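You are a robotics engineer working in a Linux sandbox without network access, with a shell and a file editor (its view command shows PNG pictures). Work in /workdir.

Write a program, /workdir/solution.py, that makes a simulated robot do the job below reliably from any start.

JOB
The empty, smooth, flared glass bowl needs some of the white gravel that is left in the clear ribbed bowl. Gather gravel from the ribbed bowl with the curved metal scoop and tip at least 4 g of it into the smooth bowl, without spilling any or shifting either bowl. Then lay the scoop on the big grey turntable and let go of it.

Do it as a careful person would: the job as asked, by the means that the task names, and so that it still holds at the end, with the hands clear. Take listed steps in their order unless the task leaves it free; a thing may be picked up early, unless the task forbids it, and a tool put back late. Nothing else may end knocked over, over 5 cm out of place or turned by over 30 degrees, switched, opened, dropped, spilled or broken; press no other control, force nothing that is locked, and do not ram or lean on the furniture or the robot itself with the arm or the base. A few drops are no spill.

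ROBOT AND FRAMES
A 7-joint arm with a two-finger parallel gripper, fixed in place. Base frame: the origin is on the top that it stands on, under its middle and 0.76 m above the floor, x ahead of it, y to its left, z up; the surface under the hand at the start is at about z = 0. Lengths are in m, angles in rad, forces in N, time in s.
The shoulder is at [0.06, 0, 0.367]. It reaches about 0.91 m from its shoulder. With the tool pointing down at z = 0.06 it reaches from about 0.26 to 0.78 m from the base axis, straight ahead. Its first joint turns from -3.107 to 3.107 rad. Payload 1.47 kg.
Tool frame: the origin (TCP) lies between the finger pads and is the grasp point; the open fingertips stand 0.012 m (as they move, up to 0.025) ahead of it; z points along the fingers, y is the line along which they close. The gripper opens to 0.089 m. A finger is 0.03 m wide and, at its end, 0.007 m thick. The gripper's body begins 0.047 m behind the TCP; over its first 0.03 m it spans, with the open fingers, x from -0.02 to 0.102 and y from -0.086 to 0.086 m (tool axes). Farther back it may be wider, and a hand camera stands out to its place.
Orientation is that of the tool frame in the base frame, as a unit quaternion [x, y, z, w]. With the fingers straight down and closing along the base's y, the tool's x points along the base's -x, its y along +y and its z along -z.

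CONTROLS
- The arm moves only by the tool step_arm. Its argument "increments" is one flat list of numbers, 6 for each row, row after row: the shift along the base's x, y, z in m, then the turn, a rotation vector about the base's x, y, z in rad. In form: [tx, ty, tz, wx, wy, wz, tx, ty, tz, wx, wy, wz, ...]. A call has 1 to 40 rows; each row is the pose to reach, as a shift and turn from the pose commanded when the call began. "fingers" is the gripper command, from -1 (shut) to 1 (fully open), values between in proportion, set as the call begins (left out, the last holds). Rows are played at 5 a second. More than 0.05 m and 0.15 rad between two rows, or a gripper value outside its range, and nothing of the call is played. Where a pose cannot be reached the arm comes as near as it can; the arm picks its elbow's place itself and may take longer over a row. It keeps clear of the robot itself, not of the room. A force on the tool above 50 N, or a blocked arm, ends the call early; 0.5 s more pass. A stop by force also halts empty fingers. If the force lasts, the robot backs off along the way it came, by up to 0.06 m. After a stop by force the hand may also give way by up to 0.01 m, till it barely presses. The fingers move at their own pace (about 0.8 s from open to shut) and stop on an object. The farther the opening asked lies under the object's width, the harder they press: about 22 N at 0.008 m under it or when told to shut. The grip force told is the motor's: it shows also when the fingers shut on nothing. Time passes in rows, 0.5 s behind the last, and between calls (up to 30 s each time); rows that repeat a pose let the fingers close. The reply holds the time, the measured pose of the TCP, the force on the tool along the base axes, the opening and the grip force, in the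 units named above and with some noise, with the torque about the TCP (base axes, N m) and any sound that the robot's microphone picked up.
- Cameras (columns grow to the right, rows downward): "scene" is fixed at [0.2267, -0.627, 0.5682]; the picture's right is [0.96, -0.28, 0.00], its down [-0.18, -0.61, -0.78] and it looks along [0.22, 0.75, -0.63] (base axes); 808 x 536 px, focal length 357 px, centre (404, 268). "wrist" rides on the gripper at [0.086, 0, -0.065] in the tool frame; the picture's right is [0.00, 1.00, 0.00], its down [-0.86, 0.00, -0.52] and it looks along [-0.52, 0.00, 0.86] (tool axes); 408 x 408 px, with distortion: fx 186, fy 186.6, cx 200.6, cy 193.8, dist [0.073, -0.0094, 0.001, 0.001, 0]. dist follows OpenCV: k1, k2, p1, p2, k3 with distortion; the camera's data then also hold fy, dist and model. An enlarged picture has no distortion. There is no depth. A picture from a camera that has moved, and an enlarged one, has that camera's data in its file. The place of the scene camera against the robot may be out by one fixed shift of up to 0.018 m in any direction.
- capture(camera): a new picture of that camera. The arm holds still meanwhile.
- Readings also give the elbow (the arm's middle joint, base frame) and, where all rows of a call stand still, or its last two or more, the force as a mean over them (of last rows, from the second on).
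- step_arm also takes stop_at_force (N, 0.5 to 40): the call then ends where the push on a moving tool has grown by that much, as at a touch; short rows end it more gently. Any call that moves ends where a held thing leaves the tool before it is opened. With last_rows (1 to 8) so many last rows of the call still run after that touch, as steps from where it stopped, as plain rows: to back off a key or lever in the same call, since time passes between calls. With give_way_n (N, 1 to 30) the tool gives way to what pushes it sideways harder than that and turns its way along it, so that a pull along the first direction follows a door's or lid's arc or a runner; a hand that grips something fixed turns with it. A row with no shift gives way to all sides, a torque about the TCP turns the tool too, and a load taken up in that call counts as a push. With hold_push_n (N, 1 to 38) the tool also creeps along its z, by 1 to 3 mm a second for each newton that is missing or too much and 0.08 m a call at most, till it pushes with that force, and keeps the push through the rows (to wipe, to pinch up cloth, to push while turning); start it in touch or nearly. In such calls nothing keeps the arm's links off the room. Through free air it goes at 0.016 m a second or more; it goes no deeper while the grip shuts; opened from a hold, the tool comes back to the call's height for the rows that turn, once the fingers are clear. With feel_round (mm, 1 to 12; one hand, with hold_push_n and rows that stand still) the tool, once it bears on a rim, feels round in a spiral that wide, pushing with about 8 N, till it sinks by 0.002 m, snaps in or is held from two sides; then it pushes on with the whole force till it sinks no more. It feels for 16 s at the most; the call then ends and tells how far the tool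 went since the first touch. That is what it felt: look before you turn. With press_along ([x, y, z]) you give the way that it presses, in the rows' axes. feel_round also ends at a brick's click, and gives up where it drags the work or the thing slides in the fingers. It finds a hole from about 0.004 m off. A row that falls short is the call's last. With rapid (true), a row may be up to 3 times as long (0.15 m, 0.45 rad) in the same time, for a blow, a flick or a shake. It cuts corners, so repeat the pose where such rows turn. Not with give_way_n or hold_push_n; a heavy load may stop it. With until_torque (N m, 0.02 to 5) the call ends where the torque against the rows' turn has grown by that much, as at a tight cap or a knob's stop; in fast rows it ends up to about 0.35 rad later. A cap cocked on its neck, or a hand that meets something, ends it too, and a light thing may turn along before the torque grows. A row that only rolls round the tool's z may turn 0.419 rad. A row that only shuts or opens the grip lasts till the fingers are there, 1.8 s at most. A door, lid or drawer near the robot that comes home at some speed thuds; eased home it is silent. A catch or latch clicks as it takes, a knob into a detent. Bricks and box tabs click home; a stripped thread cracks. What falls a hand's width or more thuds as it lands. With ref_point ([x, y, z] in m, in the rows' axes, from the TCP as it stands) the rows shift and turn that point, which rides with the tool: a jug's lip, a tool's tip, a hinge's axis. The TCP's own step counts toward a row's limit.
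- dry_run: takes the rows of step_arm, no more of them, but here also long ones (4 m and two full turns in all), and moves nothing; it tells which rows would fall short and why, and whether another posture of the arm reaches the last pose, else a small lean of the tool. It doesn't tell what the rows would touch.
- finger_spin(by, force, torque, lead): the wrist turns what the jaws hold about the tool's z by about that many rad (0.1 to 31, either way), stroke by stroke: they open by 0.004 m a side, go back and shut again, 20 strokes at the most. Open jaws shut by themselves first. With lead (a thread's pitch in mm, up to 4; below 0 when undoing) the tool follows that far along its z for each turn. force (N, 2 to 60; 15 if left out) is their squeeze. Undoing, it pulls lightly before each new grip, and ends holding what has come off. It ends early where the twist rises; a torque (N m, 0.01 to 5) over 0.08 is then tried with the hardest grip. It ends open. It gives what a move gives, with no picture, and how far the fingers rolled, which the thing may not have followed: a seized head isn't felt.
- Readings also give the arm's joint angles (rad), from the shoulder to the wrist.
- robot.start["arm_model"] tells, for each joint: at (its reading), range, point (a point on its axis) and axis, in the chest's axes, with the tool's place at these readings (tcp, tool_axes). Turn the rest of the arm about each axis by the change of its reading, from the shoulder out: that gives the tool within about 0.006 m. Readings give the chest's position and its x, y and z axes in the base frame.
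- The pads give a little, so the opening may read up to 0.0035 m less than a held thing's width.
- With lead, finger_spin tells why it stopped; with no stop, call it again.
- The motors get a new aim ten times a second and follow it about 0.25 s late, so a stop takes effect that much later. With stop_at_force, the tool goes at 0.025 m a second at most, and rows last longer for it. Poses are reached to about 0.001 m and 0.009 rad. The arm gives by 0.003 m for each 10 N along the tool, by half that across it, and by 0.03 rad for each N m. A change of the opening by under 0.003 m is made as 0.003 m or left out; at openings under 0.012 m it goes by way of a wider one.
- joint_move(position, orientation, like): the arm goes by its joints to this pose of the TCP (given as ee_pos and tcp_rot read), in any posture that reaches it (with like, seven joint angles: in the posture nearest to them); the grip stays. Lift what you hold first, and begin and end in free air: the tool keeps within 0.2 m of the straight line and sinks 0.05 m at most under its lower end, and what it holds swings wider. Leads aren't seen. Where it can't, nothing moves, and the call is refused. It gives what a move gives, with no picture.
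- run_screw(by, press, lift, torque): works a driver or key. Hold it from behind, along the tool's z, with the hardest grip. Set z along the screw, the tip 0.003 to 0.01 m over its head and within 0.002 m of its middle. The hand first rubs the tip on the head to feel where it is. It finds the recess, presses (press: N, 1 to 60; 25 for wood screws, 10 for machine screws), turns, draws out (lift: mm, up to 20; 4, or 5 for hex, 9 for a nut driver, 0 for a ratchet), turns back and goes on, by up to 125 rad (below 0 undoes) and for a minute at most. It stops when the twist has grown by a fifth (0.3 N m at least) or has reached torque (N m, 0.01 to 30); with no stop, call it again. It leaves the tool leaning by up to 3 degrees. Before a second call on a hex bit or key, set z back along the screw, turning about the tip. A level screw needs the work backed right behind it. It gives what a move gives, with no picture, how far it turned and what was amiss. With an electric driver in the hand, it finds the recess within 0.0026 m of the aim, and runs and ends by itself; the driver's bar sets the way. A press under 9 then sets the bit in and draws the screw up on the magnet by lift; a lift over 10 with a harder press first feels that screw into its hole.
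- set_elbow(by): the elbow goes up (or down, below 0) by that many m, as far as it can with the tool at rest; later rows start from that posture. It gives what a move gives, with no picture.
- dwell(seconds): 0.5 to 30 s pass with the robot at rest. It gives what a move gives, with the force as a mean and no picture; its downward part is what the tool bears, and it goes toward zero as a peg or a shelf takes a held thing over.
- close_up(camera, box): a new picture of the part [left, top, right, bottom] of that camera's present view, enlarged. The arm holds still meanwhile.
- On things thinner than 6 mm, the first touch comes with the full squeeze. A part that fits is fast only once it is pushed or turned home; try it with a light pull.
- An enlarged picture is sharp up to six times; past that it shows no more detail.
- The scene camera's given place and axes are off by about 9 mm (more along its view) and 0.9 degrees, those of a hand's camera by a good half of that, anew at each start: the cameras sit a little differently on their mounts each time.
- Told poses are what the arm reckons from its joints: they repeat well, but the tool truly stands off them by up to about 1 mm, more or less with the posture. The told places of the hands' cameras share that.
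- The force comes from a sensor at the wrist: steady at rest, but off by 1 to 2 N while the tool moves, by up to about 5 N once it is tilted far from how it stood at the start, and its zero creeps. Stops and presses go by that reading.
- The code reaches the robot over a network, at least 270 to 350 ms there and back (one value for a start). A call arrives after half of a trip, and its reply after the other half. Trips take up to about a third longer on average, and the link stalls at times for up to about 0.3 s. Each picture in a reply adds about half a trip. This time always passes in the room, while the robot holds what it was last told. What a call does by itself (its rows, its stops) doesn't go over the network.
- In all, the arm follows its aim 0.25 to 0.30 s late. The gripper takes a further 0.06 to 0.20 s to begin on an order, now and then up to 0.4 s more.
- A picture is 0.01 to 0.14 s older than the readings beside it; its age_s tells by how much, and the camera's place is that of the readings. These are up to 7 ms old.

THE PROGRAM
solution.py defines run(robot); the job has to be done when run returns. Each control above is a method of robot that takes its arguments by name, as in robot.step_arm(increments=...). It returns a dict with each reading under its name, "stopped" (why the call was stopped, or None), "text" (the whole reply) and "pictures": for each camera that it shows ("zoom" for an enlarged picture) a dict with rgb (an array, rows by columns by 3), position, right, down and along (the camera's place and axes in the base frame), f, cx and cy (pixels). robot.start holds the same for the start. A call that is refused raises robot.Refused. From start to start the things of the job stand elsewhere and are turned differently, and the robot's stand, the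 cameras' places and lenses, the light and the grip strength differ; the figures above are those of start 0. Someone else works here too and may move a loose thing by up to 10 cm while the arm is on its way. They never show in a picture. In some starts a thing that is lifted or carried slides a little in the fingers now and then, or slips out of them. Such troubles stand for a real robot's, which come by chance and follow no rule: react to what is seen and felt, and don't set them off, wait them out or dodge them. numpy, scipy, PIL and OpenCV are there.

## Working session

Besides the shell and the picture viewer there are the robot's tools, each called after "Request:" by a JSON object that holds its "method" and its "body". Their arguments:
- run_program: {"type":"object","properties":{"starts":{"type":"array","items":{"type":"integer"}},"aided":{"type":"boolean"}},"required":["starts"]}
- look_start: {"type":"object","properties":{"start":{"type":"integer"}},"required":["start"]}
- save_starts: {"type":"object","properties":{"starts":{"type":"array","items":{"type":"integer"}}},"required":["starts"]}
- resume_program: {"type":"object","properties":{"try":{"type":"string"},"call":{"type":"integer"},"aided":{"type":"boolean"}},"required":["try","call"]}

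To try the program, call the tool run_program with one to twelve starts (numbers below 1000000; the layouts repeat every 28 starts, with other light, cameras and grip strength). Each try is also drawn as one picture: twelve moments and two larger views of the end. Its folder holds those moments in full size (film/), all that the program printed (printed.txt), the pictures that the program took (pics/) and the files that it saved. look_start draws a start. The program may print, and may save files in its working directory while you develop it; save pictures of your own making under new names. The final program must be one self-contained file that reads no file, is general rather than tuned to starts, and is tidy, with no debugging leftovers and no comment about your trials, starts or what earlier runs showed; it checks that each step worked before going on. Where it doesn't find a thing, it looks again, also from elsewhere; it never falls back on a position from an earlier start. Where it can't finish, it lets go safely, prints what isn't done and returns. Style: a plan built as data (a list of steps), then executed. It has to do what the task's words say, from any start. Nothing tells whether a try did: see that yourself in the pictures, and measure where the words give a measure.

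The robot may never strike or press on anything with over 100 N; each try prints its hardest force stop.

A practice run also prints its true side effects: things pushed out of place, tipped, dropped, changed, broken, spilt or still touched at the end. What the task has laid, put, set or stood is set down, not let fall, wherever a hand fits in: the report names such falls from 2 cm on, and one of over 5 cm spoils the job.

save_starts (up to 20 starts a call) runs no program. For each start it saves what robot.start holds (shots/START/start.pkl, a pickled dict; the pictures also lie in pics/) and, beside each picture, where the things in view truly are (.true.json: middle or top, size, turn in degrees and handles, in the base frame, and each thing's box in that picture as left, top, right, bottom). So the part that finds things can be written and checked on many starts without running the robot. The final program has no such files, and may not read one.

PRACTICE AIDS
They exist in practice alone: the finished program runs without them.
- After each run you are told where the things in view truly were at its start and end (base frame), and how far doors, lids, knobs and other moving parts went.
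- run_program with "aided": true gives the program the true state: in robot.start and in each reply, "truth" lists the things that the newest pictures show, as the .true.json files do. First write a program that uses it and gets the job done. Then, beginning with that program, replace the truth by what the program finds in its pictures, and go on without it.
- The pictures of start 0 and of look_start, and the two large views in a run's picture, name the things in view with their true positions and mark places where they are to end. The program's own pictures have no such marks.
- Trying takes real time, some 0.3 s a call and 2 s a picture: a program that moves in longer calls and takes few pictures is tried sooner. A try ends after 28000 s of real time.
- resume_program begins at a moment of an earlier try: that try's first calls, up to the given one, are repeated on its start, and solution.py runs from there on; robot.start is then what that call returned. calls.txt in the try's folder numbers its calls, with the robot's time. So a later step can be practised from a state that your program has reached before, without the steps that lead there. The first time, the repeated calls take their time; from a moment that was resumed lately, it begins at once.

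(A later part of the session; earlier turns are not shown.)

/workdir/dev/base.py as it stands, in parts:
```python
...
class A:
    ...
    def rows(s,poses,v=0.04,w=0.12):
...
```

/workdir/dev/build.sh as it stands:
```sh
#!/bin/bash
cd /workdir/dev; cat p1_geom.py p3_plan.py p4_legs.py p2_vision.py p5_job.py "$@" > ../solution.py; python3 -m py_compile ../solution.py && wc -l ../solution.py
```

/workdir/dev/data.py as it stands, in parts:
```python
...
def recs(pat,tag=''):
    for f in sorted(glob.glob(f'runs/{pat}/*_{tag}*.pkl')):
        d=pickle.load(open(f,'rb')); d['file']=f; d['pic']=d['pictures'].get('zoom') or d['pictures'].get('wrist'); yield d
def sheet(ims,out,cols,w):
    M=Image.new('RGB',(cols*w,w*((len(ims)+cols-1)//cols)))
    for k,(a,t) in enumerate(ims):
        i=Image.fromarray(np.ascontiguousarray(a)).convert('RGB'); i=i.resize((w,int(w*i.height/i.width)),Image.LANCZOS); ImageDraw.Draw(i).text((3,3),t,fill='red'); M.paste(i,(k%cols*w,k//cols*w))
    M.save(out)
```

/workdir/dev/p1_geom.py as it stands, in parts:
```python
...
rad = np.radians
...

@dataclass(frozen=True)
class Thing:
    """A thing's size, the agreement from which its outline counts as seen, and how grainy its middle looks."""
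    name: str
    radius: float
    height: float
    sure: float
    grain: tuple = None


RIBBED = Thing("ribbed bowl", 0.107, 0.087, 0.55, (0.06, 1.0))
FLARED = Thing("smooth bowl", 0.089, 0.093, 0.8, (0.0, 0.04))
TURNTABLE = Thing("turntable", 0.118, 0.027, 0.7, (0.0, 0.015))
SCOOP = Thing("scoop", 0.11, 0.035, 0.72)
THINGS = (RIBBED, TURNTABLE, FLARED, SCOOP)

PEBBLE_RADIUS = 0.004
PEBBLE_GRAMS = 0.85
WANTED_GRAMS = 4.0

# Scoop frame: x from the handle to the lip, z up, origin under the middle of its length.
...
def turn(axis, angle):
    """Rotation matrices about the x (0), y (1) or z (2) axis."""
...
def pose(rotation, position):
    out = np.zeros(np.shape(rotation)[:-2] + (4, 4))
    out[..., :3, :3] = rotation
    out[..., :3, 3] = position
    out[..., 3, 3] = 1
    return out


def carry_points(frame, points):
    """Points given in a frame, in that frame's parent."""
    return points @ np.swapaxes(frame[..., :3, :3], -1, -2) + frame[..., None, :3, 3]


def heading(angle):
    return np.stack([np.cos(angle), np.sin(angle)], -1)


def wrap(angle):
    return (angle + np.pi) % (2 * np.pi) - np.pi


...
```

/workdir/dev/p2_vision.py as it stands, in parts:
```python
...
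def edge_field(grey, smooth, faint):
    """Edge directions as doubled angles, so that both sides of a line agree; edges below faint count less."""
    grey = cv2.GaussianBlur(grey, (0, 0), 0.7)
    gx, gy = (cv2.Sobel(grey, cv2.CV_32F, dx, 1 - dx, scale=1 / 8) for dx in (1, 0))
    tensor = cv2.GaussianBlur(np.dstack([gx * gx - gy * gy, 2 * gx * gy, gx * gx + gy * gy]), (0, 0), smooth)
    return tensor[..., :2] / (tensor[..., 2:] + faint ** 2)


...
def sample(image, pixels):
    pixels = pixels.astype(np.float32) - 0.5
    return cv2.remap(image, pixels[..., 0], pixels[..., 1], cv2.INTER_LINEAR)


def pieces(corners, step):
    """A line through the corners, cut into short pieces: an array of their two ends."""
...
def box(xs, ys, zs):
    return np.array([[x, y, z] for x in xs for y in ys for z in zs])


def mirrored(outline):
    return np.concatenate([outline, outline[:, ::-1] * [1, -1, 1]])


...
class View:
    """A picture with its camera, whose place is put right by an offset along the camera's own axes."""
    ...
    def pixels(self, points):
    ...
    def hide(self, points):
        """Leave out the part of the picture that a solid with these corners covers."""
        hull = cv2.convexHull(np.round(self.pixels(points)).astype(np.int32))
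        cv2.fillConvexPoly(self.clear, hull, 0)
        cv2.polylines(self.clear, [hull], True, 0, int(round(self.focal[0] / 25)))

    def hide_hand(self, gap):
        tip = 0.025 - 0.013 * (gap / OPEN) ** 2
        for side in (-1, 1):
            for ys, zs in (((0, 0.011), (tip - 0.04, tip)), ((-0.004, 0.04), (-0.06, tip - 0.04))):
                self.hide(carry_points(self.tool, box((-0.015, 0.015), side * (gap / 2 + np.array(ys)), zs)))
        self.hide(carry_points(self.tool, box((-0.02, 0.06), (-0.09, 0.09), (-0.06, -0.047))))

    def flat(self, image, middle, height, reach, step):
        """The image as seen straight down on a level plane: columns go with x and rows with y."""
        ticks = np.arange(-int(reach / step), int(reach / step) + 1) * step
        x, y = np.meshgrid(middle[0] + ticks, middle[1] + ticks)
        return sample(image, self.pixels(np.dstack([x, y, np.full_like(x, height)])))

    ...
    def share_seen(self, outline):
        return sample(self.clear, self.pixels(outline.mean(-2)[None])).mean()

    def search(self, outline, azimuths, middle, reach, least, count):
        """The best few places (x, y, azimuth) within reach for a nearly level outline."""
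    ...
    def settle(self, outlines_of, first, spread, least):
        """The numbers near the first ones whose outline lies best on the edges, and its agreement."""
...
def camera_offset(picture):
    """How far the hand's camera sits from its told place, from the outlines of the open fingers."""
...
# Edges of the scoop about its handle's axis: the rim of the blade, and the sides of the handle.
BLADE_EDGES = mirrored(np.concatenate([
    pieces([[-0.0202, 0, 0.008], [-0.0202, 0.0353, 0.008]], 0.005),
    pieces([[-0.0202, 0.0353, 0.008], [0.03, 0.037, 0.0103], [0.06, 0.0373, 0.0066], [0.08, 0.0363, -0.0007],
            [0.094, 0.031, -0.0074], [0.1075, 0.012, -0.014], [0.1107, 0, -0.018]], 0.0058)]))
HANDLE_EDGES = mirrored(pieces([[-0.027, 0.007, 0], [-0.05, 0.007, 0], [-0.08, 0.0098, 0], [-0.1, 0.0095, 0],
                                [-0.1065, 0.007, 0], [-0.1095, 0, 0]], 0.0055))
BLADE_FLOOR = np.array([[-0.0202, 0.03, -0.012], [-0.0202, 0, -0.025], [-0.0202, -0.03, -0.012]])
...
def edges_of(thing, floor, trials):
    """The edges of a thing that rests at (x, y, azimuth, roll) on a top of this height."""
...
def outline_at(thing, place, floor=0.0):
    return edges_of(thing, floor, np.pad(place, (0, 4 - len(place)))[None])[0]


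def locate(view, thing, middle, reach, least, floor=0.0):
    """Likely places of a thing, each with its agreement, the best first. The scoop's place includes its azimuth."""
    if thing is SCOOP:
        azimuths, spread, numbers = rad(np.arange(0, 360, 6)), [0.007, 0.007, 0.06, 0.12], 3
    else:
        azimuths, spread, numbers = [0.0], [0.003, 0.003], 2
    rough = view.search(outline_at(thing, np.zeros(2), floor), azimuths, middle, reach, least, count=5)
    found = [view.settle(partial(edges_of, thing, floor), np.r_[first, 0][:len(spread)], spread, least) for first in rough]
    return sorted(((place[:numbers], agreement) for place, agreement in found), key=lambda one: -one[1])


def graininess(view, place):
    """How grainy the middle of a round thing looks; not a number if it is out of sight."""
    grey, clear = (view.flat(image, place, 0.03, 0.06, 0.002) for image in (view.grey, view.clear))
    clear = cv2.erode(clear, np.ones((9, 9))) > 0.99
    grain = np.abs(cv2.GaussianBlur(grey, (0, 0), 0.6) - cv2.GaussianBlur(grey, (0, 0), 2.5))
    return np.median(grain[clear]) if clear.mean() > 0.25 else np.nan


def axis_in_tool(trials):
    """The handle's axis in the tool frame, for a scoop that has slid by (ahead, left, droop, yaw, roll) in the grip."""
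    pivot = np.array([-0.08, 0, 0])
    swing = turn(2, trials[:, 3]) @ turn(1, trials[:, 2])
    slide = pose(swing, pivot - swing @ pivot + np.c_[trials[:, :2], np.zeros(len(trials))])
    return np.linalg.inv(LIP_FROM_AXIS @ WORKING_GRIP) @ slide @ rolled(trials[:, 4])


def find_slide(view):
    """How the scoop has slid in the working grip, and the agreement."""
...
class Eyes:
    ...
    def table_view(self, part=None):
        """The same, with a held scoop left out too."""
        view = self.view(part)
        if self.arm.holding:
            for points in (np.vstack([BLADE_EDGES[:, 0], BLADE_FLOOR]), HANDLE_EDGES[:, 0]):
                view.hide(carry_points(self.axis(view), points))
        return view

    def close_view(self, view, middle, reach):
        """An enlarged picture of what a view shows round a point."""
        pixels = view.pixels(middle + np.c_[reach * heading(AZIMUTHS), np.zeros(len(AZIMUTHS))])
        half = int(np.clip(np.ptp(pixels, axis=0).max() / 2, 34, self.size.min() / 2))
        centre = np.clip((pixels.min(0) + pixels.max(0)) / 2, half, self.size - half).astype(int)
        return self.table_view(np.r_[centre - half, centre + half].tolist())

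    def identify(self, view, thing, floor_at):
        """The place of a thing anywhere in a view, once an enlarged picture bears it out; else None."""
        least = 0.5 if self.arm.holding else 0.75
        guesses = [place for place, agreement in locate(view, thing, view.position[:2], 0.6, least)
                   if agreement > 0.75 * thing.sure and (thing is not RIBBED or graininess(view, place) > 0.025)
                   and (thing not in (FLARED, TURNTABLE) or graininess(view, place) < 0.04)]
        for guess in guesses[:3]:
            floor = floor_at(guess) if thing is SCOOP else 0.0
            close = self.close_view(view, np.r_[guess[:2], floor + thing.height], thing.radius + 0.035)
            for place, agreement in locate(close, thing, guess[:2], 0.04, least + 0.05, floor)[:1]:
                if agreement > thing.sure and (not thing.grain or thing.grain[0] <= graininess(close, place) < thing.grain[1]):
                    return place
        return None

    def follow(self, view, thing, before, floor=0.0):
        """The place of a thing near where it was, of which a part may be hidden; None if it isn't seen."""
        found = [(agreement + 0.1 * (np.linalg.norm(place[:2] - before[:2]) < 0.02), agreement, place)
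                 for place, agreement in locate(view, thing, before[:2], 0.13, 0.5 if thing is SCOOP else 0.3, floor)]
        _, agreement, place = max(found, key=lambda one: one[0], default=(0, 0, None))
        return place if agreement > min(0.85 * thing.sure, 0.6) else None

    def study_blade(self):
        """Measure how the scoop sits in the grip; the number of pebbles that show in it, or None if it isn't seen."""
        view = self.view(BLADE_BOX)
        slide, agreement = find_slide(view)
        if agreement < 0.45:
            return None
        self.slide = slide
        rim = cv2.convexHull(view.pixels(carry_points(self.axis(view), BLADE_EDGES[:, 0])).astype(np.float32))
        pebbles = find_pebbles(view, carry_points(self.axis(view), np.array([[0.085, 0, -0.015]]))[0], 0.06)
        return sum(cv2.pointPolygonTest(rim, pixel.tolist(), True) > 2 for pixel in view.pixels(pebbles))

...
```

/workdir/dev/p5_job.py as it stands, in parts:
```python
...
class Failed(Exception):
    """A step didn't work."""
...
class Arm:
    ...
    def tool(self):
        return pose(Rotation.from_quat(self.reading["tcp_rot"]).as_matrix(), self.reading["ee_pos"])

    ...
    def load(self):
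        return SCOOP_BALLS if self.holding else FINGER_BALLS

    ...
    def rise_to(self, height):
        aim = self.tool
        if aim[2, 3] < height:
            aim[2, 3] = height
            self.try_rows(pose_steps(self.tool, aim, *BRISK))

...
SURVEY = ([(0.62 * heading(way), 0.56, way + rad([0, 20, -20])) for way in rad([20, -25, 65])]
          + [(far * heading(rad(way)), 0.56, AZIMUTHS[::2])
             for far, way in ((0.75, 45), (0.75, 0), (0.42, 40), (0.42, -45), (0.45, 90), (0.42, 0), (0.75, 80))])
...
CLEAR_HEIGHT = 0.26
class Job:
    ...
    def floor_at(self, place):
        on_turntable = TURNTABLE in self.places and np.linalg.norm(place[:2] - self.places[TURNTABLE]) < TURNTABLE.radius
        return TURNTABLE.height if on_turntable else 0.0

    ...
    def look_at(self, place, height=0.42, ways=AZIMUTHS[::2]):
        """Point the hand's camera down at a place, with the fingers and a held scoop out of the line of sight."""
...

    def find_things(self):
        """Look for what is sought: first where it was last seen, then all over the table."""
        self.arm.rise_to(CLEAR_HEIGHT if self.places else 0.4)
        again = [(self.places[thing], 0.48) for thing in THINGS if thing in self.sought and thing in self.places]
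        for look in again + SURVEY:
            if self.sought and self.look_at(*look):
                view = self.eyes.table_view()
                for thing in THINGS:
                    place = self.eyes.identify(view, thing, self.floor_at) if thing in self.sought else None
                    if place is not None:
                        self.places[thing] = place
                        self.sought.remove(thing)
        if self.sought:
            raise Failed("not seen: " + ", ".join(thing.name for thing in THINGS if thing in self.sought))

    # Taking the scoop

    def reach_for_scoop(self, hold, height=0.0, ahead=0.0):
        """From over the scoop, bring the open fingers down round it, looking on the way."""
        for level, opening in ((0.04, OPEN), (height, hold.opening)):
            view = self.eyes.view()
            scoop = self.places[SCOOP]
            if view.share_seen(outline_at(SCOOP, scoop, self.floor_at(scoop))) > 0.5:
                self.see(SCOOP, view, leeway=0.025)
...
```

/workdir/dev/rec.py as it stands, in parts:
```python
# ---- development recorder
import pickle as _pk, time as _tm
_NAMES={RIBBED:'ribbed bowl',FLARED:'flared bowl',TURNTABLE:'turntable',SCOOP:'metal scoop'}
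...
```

View /tmp/s1.png

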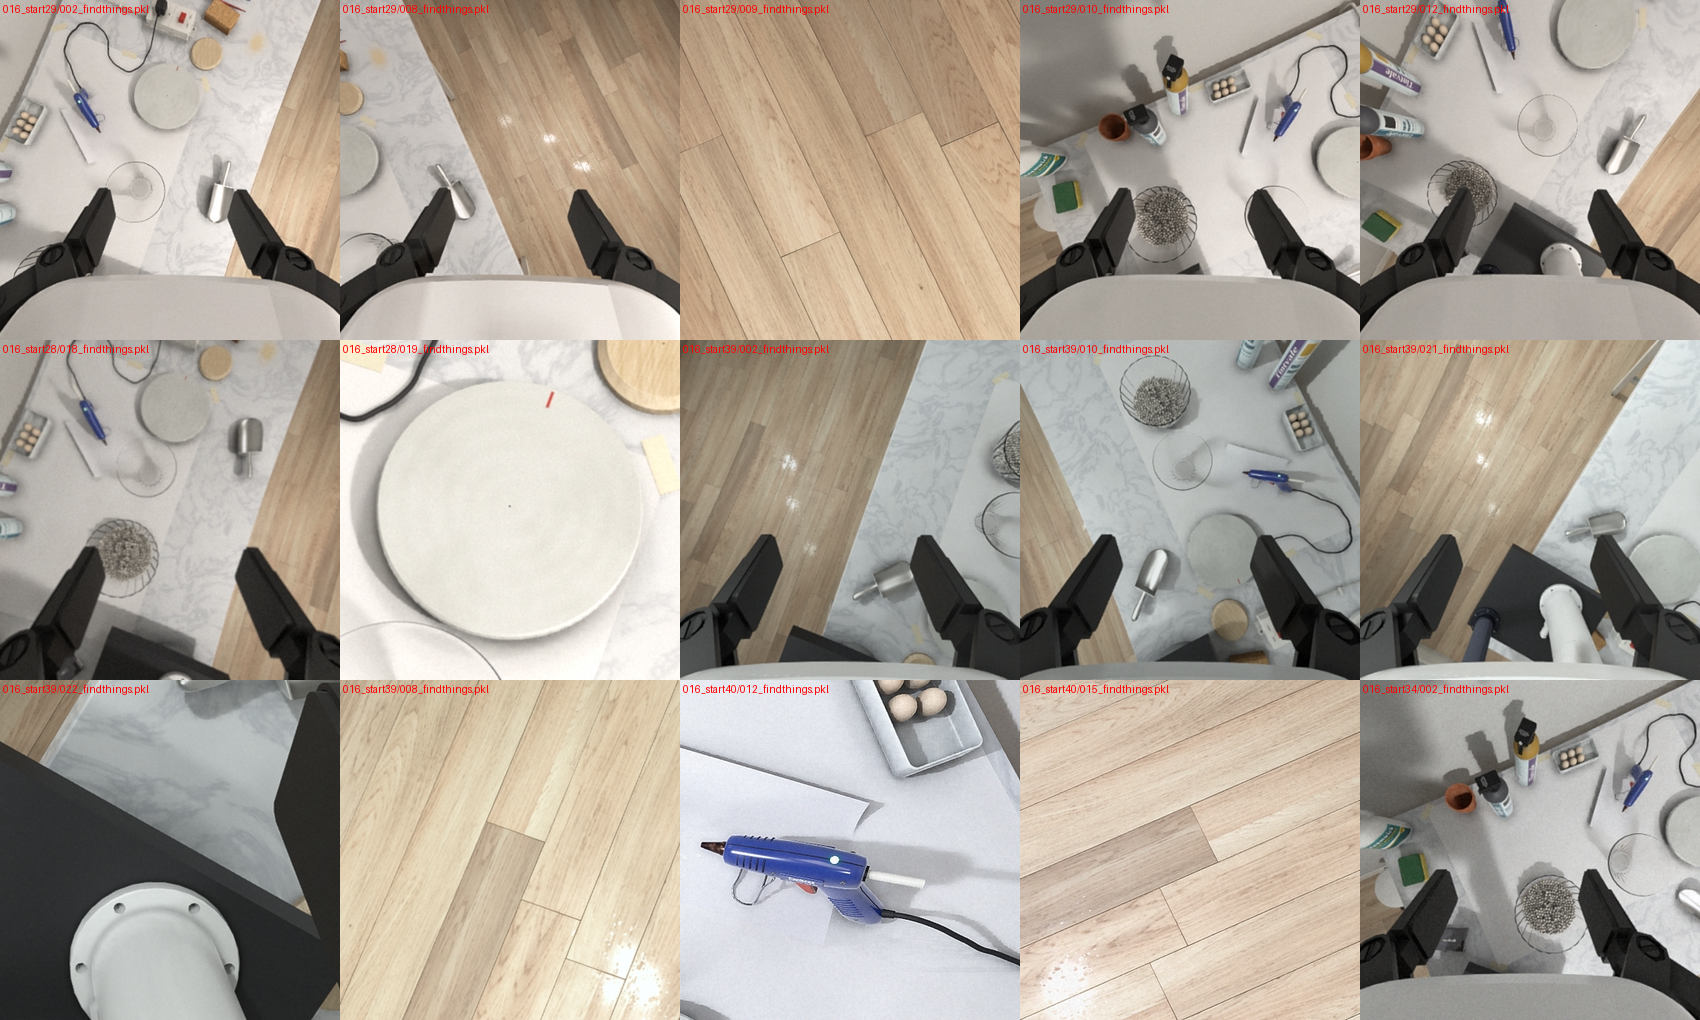

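```bash
cd /workdir; cat > dev/lib.py <<'E'
import sys; sys.path.insert(0,'dev'); from data import *
exec(''.join(open(f'dev/{n}.py').read() for n in ('p1_geom','p3_plan','p4_legs','p2_vision','p5_job')))
NAMES={RIBBED:'ribbed bowl',FLARED:'flared bowl',TURNTABLE:'turntable',SCOOP:'metal scoop'}
def tr(d,th):
    t=d['known'].get(NAMES[th])
    if not t: return None
    if th is SCOOP: az=rad(t['yaw'])+np.pi; return np.r_[np.array(t['handles'][0][:2])+.0655*heading(az),az]
    return np.array(t.get('centre',t.get('top'))[:2])
def rec(run,n):
    f=glob.glob(f'runs/{run}/{n:03d}_*.pkl')[0]; d=pickle.load(open(f,'rb')); d['file']=f; d['pic']=d['pictures'].get('zoom') or d['pictures'].get('wrist'); return d
def view(d):
    v=View(d['pic'],d['offset']); v.hide_hand(d['gap'])
    if d['holding']:
        ax=v.tool@axis_in_tool(d['slide'][None])[0]
        for p in (np.vstack([BLADE_EDGES[:,0],BLADE_FLOOR]),HANDLE_EDGES[:,0]): v.hide(carry_points(ax,p))
    return v
def masked(v):
    im=v.rgb.copy(); im[v.clear<.5]=im[v.clear<.5]//2+np.array([110,0,0],np.uint8); return im
E
cat > /tmp/a.py <<'E'
import sys; sys.path.insert(0,'dev')
from lib import *
ims=[(masked(view(rec(r,n))),'') for r,n in (('016_start29',10),('016_start39',10),('016_start28',18))]
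for run in ('015_start17','015_start11','015_start6'):
    o=camera_offset(next(recs(run,'survey'))['pic']); d=next(recs(run,'roundribb')); d.update(offset=o,gap=.0216,holding=True,slide=find_slide(View(d['pic'],o))[0]); ims.append((masked(view(d)),''))
sheet(ims,'/tmp/s1.png',3,560)
E
python3 /tmp/a.py
```

```text
(no output)
```

View /tmp/s1.png

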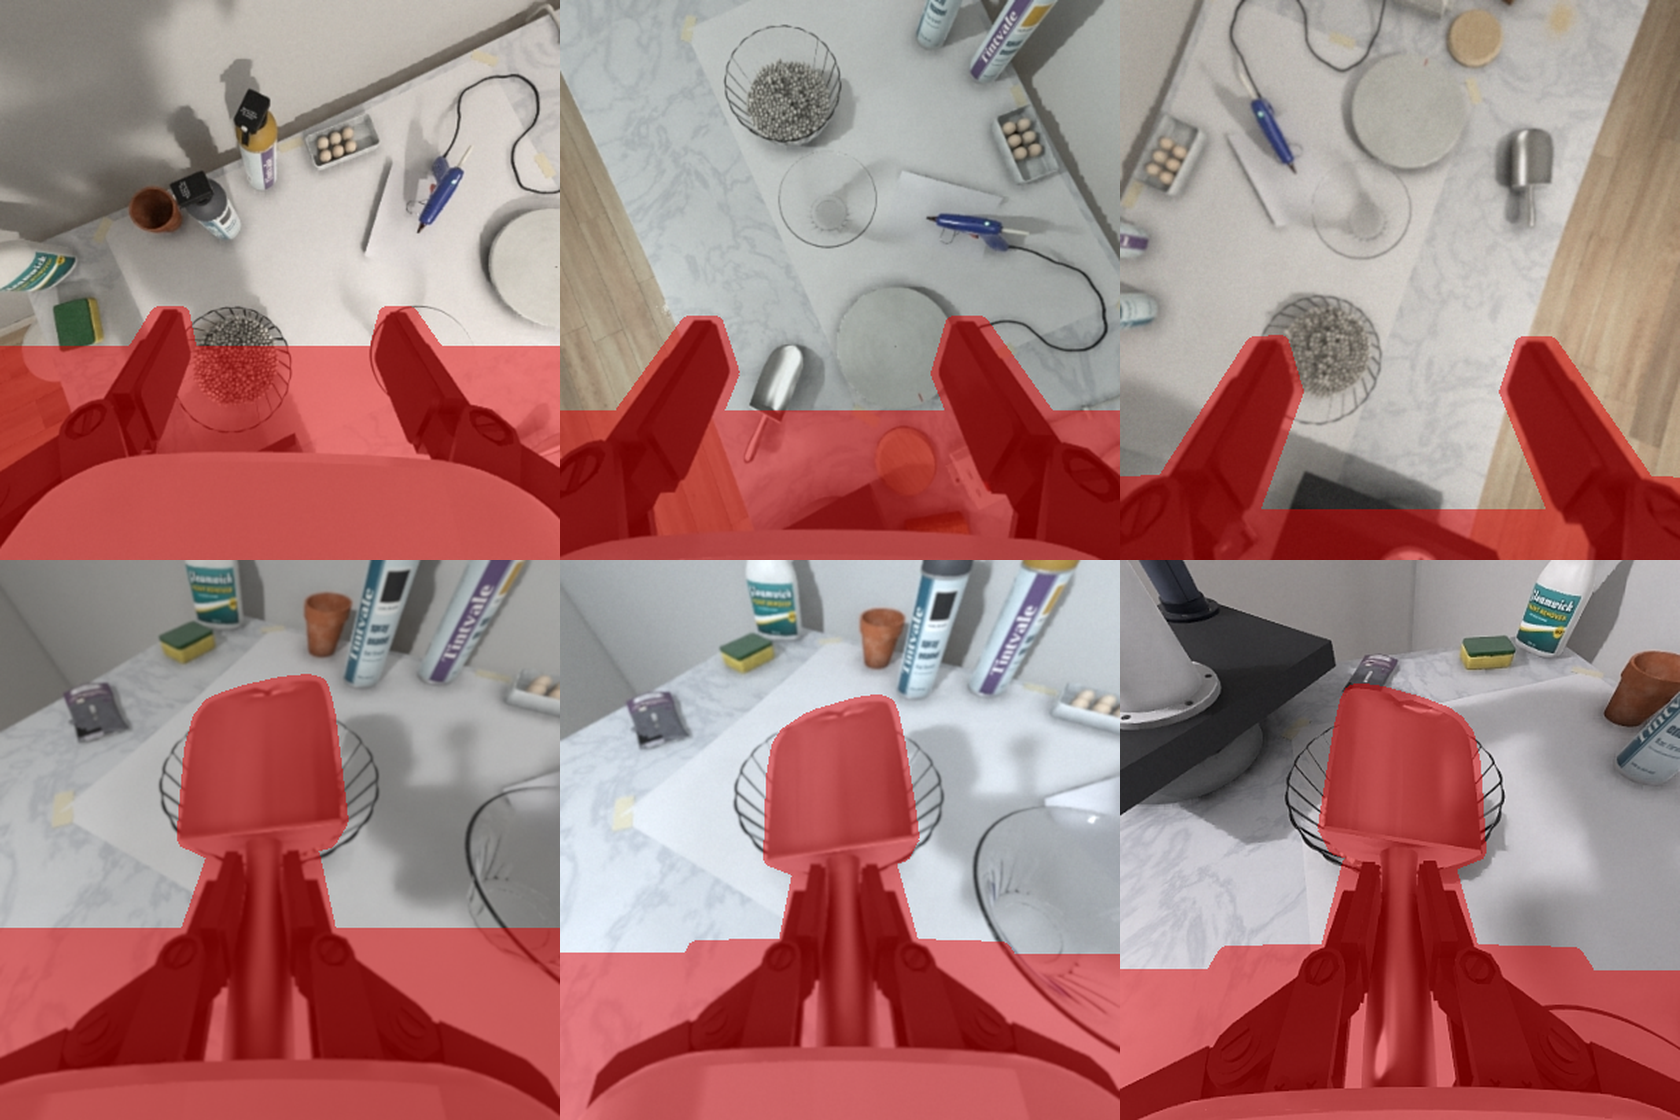

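```bash
cd /workdir; cat > /tmp/a.py <<'E'
import sys; sys.path.insert(0,'dev')
from lib import *
S=[(view(rec('016_start29',10)),330),(view(rec('016_start39',10)),386)]
for run,row in (('015_start17',364),('015_start11',355),('015_start6',374)):
    o=camera_offset(next(recs(run,'survey'))['pic']); d=next(recs(run,'roundribb')); S.append((View(d['pic'],o),row))
f=lambda p:[v.pixels(carry_points(v.tool,np.array([[p[0],0,p[1]]])))[0,1]-r for v,r in S]
r=least_squares(f,[.04,-.05]); print(r.x,r.fun)
print(f([.04,-.05]),f([.035,-.047]))
E
python3 /tmp/a.py
```

```text
[ 0.02203003 -0.04498079] [ 0.55973424 -2.55866128 -2.54949969  0.44719045  4.42383023]
[np.float64(-13.092219066837856), np.float64(-1.0779606481585233), np.float64(-9.556982119651991), np.float64(-6.798002759331666), np.float64(3.8615103532461035)] [np.float64(-15.297043084863446), np.float64(-13.916528422654949), np.float64(-17.471234713375793), np.float64(-12.455177793842608), np.float64(-7.2416918957385406)]
```

```bash
cd /workdir; python3 - <<'E'
s=open('dev/p2_vision.py').read()
s=s.replace("box((-0.02, 0.06), (-0.09, 0.09), (-0.06, -0.047))","box((-0.02, 0.027), (-0.09, 0.09), (-0.08, -0.046))")
a=s.index('BLADE_EDGES = '); b=s.index('BLADE_FLOOR')
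s=s[:a]+'''# The crosswise edges are cut finer, so that they weigh as much as the lengthwise ones and mere stripes don't agree.
BLADE_EDGES = mirrored(np.concatenate([
    pieces([[-0.0202, 0, 0.008], [-0.0202, 0.0353, 0.008]], 0.003),
    pieces([[-0.0202, 0.0353, 0.008], [0.03, 0.037, 0.0103], [0.06, 0.0373, 0.0066], [0.08, 0.0363, -0.0007]], 0.007),
    pieces([[0.08, 0.0363, -0.0007], [0.094, 0.031, -0.0074], [0.1075, 0.012, -0.014], [0.1107, 0, -0.018]], 0.004)]))
HANDLE_EDGES = mirrored(np.concatenate([
    pieces([[-0.027, 0.007, 0], [-0.05, 0.007, 0], [-0.08, 0.0098, 0], [-0.1, 0.0095, 0]], 0.007),
    pieces([[-0.1, 0.0095, 0], [-0.1065, 0.007, 0], [-0.1095, 0, 0]], 0.004)]))
'''+s[b:]
s=s.replace('''    return sorted(((place[:numbers], agreement) for place, agreement in found), key=lambda one: -one[1])
''','''    apart = []
    for place, agreement in sorted(found, key=lambda one: -one[1]):
        if colourless(view, place, floor) and all(np.linalg.norm(place[:2] - other[:2]) > 0.03 for other, _ in apart):
            apart.append((place[:numbers], agreement))
    return apart
''')
s=s.replace('''def locate(view''','''def colourless(view, place, floor):
    """Whether the picture shows grey, white or bare metal round a place, as it does on all things of the job."""
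    rgb = view.flat(view.rgb, place, floor + 0.03, 0.025, 0.002).astype(float)
    return np.median(np.ptp(rgb, axis=2) / (rgb.max(2) + 20)) < 0.2


def locate(view''')
open('dev/p2_vision.py','w').write(s)
E
cat > dev/t_loc.py <<'E'
import sys; sys.path.insert(0,'dev')
from lib import *
colourless=lambda *a: True
def sat(v,p):
    rgb=v.flat(v.rgb,p,.03,.025,.002).astype(float); return np.median(np.ptp(rgb,axis=2)/(rgb.max(2)+20))
T={};F={}
for d in recs(sys.argv[1],'find'):
    v=view(d); z='zoom' in d['pictures']; t=tr(d,SCOOP)
    if z:
        c=v.position+ (np.r_[(204-v.centre)/v.focal,1]@v.axes)*1; ray=c-v.position; mid=(v.position+ray*(.03-v.position[2])/ray[2])[:2]
        C=locate(v,SCOOP,mid,.07,.8)
    else: C=locate(v,SCOOP,v.position[:2],.6,.75)
    for p,a in C[:3]:
        ok=t is not None and np.linalg.norm(p[:2]-t[:2])<.015 and abs(wrap(p[2]-t[2]))<.2
        (T if ok else F).setdefault(z,[]).append((round(float(a),2),round(float(sat(v,p)),2),round(float(v.share_seen(outline_at(SCOOP,p))),2),d['file'][14:21]))
    if not z and t is not None and v.share_seen(outline_at(SCOOP,t))>.7 and not any(np.linalg.norm(p[:2]-t[:2])<.015 for p,a in C[:3]): print('missed',d['file'])
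for z in (False,True):
    print('zoom',z,'\n true',sorted(T[z])[:14],'max sat',max(x[1] for x in T[z]),'\n false',sorted(F[z])[::-1][:14])
E
time python3 dev/t_loc.py '016_*'
```

```text
missed runs/016_start28/007_findthings.pkl
missed runs/016_start28/009_findthings.pkl
missed runs/016_start28/021_findthings.pkl
missed runs/016_start28/023_findthings.pkl
zoom False 
 true [(0.62, 0.02, 0.82, '32/006_'), (0.62, 0.03, 0.81, '39/021_'), (0.65, 0.09, 1.0, '30/006_'), (0.66, 0.07, 0.67, '41/006_'), (0.67, 0.03, 1.0, '33/006_'), (0.68, 0.05, 0.75, '35/006_'), (0.7, 0.01, 1.0, '40/017_'), (0.7, 0.04, 1.0, '33/002_'), (0.7, 0.07, 1.0, '28/002_'), (0.7, 0.07, 1.0, '28/032_'), (0.7, 0.08, 0.71, '29/008_'), (0.72, 0.06, 0.76, '29/002_'), (0.72, 0.07, 1.0, '28/018_'), (0.73, 0.01, 0.7, '40/009_')] max sat 0.09 
 false [(0.71, 0.03, 0.87, '29/012_'), (0.7, 0.03, 0.87, '39/018_'), (0.7, 0.02, 0.68, '32/007_'), (0.66, 0.05, 0.69, '37/007_'), (0.65, 0.05, 0.79, '40/019_'), (0.64, 0.09, 0.68, '31/007_'), (0.64, 0.02, 1.0, '40/017_'), (0.64, 0.02, 1.0, '34/013_'), (0.64, 0.02, 0.99, '40/002_'), (0.63, 0.19, 0.78, '40/013_'), (0.63, 0.04, 1.0, '28/026_'), (0.62, 0.09, 0.79, '31/007_'), (0.62, 0.08, 0.79, '28/022_'), (0.62, 0.07, 0.94, '30/002_')]
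zoom True 
 true [(0.79, 0.06, 0.75, '35/007_'), (0.81, 0.01, 1.0, '40/018_'), (0.81, 0.04, 1.0, '34/012_'), (0.82, 0.03, 0.81, '39/007_'), (0.82, 0.03, 0.87, '39/023_'), (0.84, 0.02, 1.0, '32/005_'), (0.85, 0.04, 1.0, '33/005_'), (0.86, 0.07, 0.79, '29/006_'), (0.86, 0.07, 0.79, '29/007_'), (0.87, 0.07, 0.79, '29/005_'), (0.87, 0.07, 1.0, '28/006_'), (0.87, 0.07, 1.0, '28/020_'), (0.87, 0.07, 1.0, '28/034_'), (0.89, 0.01, 1.0, '40/007_')] max sat 0.09 
 false [(0.75, 0.02, 0.85, '34/006_'), (0.68, 0.05, 0.89, '29/005_'), (0.68, 0.02, 1.0, '39/014_'), (0.67, 0.05, 0.89, '29/006_'), (0.65, 0.15, 1.0, '40/016_'), (0.62, 0.02, 0.89, '34/004_'), (0.61, 0.06, 0.74, '30/005_'), (0.61, 0.05, 1.0, '28/030_'), (0.61, 0.04, 1.0, '28/006_'), (0.6, 0.01, 0.87, '32/003_'), (0.59, 0.16, 1.0, '40/016_'), (0.59, 0.05, 0.89, '31/005_'), (0.58, 0.05, 1.0, '28/017_'), (0.58, 0.02, 1.0, '39/011_')]
real	4m4.818s
user	4m1.431s
sys	0m1.885s
```

```bash
cd /workdir; cat > dev/t_loc.py <<'E'
import sys; sys.path.insert(0,'dev')
from lib import *
from multiprocessing import Pool
cv2.setNumThreads(1)
def job(f):
    d=pickle.load(open(f,'rb')); d['pic']=d['pictures'].get('zoom') or d['pictures'].get('wrist')
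    v=view(d); z='zoom' in d['pictures']; t=tr(d,SCOOP); out=[]
    if z:
        ray=np.r_[(204-v.centre)/v.focal,1]@v.axes; mid=(v.position+ray*(.03-v.position[2])/ray[2])[:2]; reach=.07
    else: mid=v.position[:2]; reach=.6
    for first in v.search(outline_at(SCOOP,np.zeros(2)),rad(np.arange(0,360,6)),mid,reach,.75,5):
        p,a=v.settle(partial(edges_of,SCOOP,0),np.r_[first,0],[.007,.007,.06,.12],.75)
        ok=t is not None and np.linalg.norm(p[:2]-t[:2])<.015 and abs(wrap(p[2]-t[2]))<.2
        if colourless(v,p,0): out.append((f,z,ok,p,a))
    return out
if __name__=='__main__':
    R=sum(Pool(2).map(job,sorted(glob.glob('runs/016_*/*_find*.pkl'))),[]); pickle.dump(R,open('/tmp/cand.pkl','wb'))
E
OMP_NUM_THREADS=1 python3 dev/t_loc.py; cat > dev/t_loc2.py <<'E'
import sys; sys.path.insert(0,'dev')
from lib import *
R=pickle.load(open('/tmp/cand.pkl','rb')); rows=[]; last=None
for f,z,ok,p,a in R:
    if f!=last:
        d=pickle.load(open(f,'rb')); d['pic']=d['pictures'].get('zoom') or d['pictures'].get('wrist'); v=view(d); last=f
        Fs=[edge_field(v.grey,1.3,x) for x in (.005,.012,.025,.04)]
    e=edges_of(SCOOP,0,p[None]); 
    x,y=np.meshgrid(np.linspace(0,.07,8),np.linspace(-.028,.028,15)); pts=carry_points(pose(turn(2,p[2]),np.r_[p[:2],0]),np.dstack([x,y,.01+0*x]).reshape(-1,3))
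    g=sample(v.grey,v.pixels(pts)[None])[0].reshape(15,8)
    rows.append((z,ok,[v.agreement(F,e,.75)[0] for F in Fs]+[np.ptp(np.median(g,1)),np.median(np.abs(g-np.median(g,1)[:,None]))],f[14:21]))
for z in (False,True):
    for k in range(5):
        T=sorted(round(float(r[2][k]),2) for r in rows if r[0]==z and r[1]); F=sorted((round(float(r[2][k]),2) for r in rows if r[0]==z and not r[1]),reverse=True)
        print(z,k,'true',T[:8],T[len(T)//2],'false',F[:12])
print(sorted([(np.round(r[2],2).tolist(),r[3]) for r in rows if r[0] and not r[1]],reverse=True)[:10])
E
python3 dev/t_loc2.py
```

```text
False 0 true [0.62, 0.62, 0.65, 0.66, 0.67, 0.68, 0.7, 0.7] 0.74 false [0.71, 0.7, 0.7, 0.67, 0.66, 0.65, 0.64, 0.64, 0.64, 0.64, 0.63, 0.63]
False 1 true [0.6, 0.6, 0.64, 0.64, 0.66, 0.67, 0.68, 0.68] 0.72 false [0.7, 0.68, 0.68, 0.65, 0.65, 0.63, 0.62, 0.62, 0.61, 0.61, 0.61, 0.6]
False 2 true [0.52, 0.53, 0.56, 0.59, 0.6, 0.62, 0.62, 0.63] 0.66 false [0.68, 0.62, 0.61, 0.59, 0.59, 0.59, 0.57, 0.55, 0.55, 0.55, 0.55, 0.55]
False 3 true [0.43, 0.43, 0.46, 0.52, 0.53, 0.53, 0.54, 0.54] 0.58 false [0.65, 0.55, 0.53, 0.52, 0.52, 0.51, 0.51, 0.51, 0.51, 0.51, 0.5, 0.5]
False 4 true [0.17, 0.27, 0.33, 0.42, 0.54, 0.54, 0.55, 0.55] 0.63 false [1.29, 1.13, 1.11, 1.11, 1.06, 1.05, 0.94, 0.92, 0.91, 0.9, 0.82, 0.75]
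True 0 true [0.81, 0.81, 0.82, 0.82, 0.84, 0.84, 0.85, 0.87] 0.87 false [0.75, 0.72, 0.68, 0.68, 0.67, 0.67, 0.65, 0.65, 0.62, 0.61, 0.61, 0.6]
True 1 true [0.76, 0.77, 0.78, 0.79, 0.79, 0.81, 0.82, 0.84] 0.85 false [0.71, 0.63, 0.63, 0.63, 0.63, 0.63, 0.58, 0.58, 0.57, 0.57, 0.56, 0.56]
True 2 true [0.65, 0.68, 0.69, 0.69, 0.71, 0.72, 0.75, 0.77] 0.78 false [0.62, 0.58, 0.56, 0.55, 0.54, 0.54, 0.54, 0.53, 0.52, 0.52, 0.52, 0.52]
True 3 true [0.54, 0.57, 0.59, 0.61, 0.62, 0.63, 0.67, 0.69] 0.7 false [0.54, 0.54, 0.52, 0.5, 0.49, 0.49, 0.48, 0.47, 0.47, 0.46, 0.45, 0.45]
True 4 true [0.4, 0.6, 0.6, 0.6, 0.66, 0.67, 0.67, 0.67] 0.7 false [5.15, 1.33, 1.3, 1.17, 1.17, 1.14, 1.1, 1.08, 1.0, 0.99, 0.99, 0.97]
[([0.75, 0.71, 0.62, 0.54, 0.35, 0.03], '34/006_'), ([0.72, 0.63, 0.55, 0.48, 0.42, 0.01], '39/012_'), ([0.68, 0.63, 0.54, 0.45, 0.6, 0.02], '29/005_'), ([0.68, 0.55, 0.39, 0.28, 0.07, 0.01], '39/014_'), ([0.67, 0.63, 0.54, 0.45, 0.61, 0.03], '29/006_'), ([0.67, 0.63, 0.54, 0.45, 0.61, 0.03], '29/006_'), ([0.65, 0.63, 0.58, 0.52, 0.66, 0.04], '30/005_'), ([0.65, 0.49, 0.27, 0.16, 0.13, 0.02], '40/016_'), ([0.62, 0.57, 0.52, 0.49, 0.09, 0.02], '34/004_'), ([0.61, 0.58, 0.53, 0.47, 0.45, 0.03], '28/030_')]
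```

```bash
cd /workdir; python3 - <<'E'
s=open('dev/p1_geom.py').read()
a=s.index('@dataclass(frozen=True)\nclass Thing'); b=s.index('THINGS = ')
s=s[:a]+'''@dataclass(frozen=True)
class Thing:
    """A thing's size and looks.

    Its outline has to agree with a picture by sure to be recognised, and by near to be followed.
    grain bounds how grainy its middle looks.
    """
    name: str
    radius: float
    height: float
    sure: float
    near: float
    grain: tuple = None


RIBBED = Thing("ribbed bowl", 0.107, 0.087, 0.65, 0.45, (0.025, 1.0))
FLARED = Thing("smooth bowl", 0.089, 0.093, 0.8, 0.58)
TURNTABLE = Thing("turntable", 0.118, 0.027, 0.68, 0.52, (0.0, 0.015))
SCOOP = Thing("scoop", 0.11, 0.035, 0.77, 0.6)
'''+s[b:]
open('dev/p1_geom.py','w').write(s)
s=open('dev/p2_vision.py').read()
a=s.index('    def identify'); b=s.index('    def study_blade')
s=s[:a]+'''    def identify(self, view, thing, floor_at):
        """A thing's likeliest place anywhere in a view, and its agreement with an enlarged picture of that place."""
        least = 0.5 if self.arm.holding else 0.75
        best = (None, 0.0)
        for guess, agreement in locate(view, thing, view.position[:2], 0.6, least)[:3]:
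            if best[1] < thing.sure and agreement > 0.75 * thing.sure and grain_fits(view, thing, guess):
                floor = floor_at(guess) if thing is SCOOP else 0.0
                close = self.close_view(view, np.r_[guess[:2], floor + thing.height], thing.radius + 0.035)
                found = [one for one in locate(close, thing, guess[:2], 0.04, least, floor) if grain_fits(close, thing, one[0])]
                best = max([best, *found], key=lambda one: one[1])
        return best

    def follow(self, view, thing, before, floor=0.0):
        """The place of a thing near where it was, of which a part may be hidden; None if it isn't seen."""
        found = [(agreement + 0.1 * (np.linalg.norm(place[:2] - before[:2]) < 0.02), place)
                 for place, agreement in locate(view, thing, before[:2], 0.13, 0.5 if thing is SCOOP else 0.3, floor)
                 if agreement > thing.near]
        return max(found, key=lambda one: one[0], default=(0, None))[1]

'''+s[b:]
s=s.replace('''def axis_in_tool''','''def grain_fits(view, thing, place):
    return not thing.grain or thing.grain[0] <= graininess(view, place) < thing.grain[1]


def axis_in_tool''')
open('dev/p2_vision.py','w').write(s)
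s=open('dev/p5_job.py').read()
a=s.index('    def find_things'); b=s.index('    # Taking the scoop')
s=s[:a]+'''    def looks(self, leads):
        """Where to look: where the sought things were last seen, then all over the table, following up leads."""
        yield from [(self.places[thing], 0.48) for thing in THINGS if thing in self.sought and thing in self.places]
        for i, look in enumerate(SURVEY):
            yield look
            for thing in THINGS:
                if i >= 2 and thing in self.sought and thing in leads:
                    yield leads.pop(thing)[0], 0.48

    def find_things(self):
        self.arm.rise_to(CLEAR_HEIGHT if self.places else 0.4)
        leads = {}
        for look in self.looks(leads):
            if self.look_at(*look):
                view = self.eyes.table_view()
                for thing in [thing for thing in THINGS if thing in self.sought]:
                    place, agreement = self.eyes.identify(view, thing, self.floor_at)
                    if agreement >= thing.sure:
                        self.places[thing] = place
                        self.sought.remove(thing)
                    elif agreement > leads.get(thing, (None, 0.8 * thing.sure))[1]:
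                        leads[thing] = place, agreement
            if not self.sought:
                return
        raise Failed("not seen: " + ", ".join(thing.name for thing in THINGS if thing in self.sought))

'''+s[b:]
open('dev/p5_job.py','w').write(s)
s=open('dev/rec.py').read()
s=s.replace("import pickle as _pk, time as _tm","""import pickle as _pk, time as _tm, builtins as _bi
def print(*a):
    t=' '.join(map(str,a)); open('log.txt','a').write(t+'\\n')
    if t.startswith(('Could','Done','Not','   !!','   SOUND')): _bi.print(t)""")
open('dev/rec.py','w').write(s)
E
dev/build.sh rec.py
```

```text
1365 ../solution.py
```

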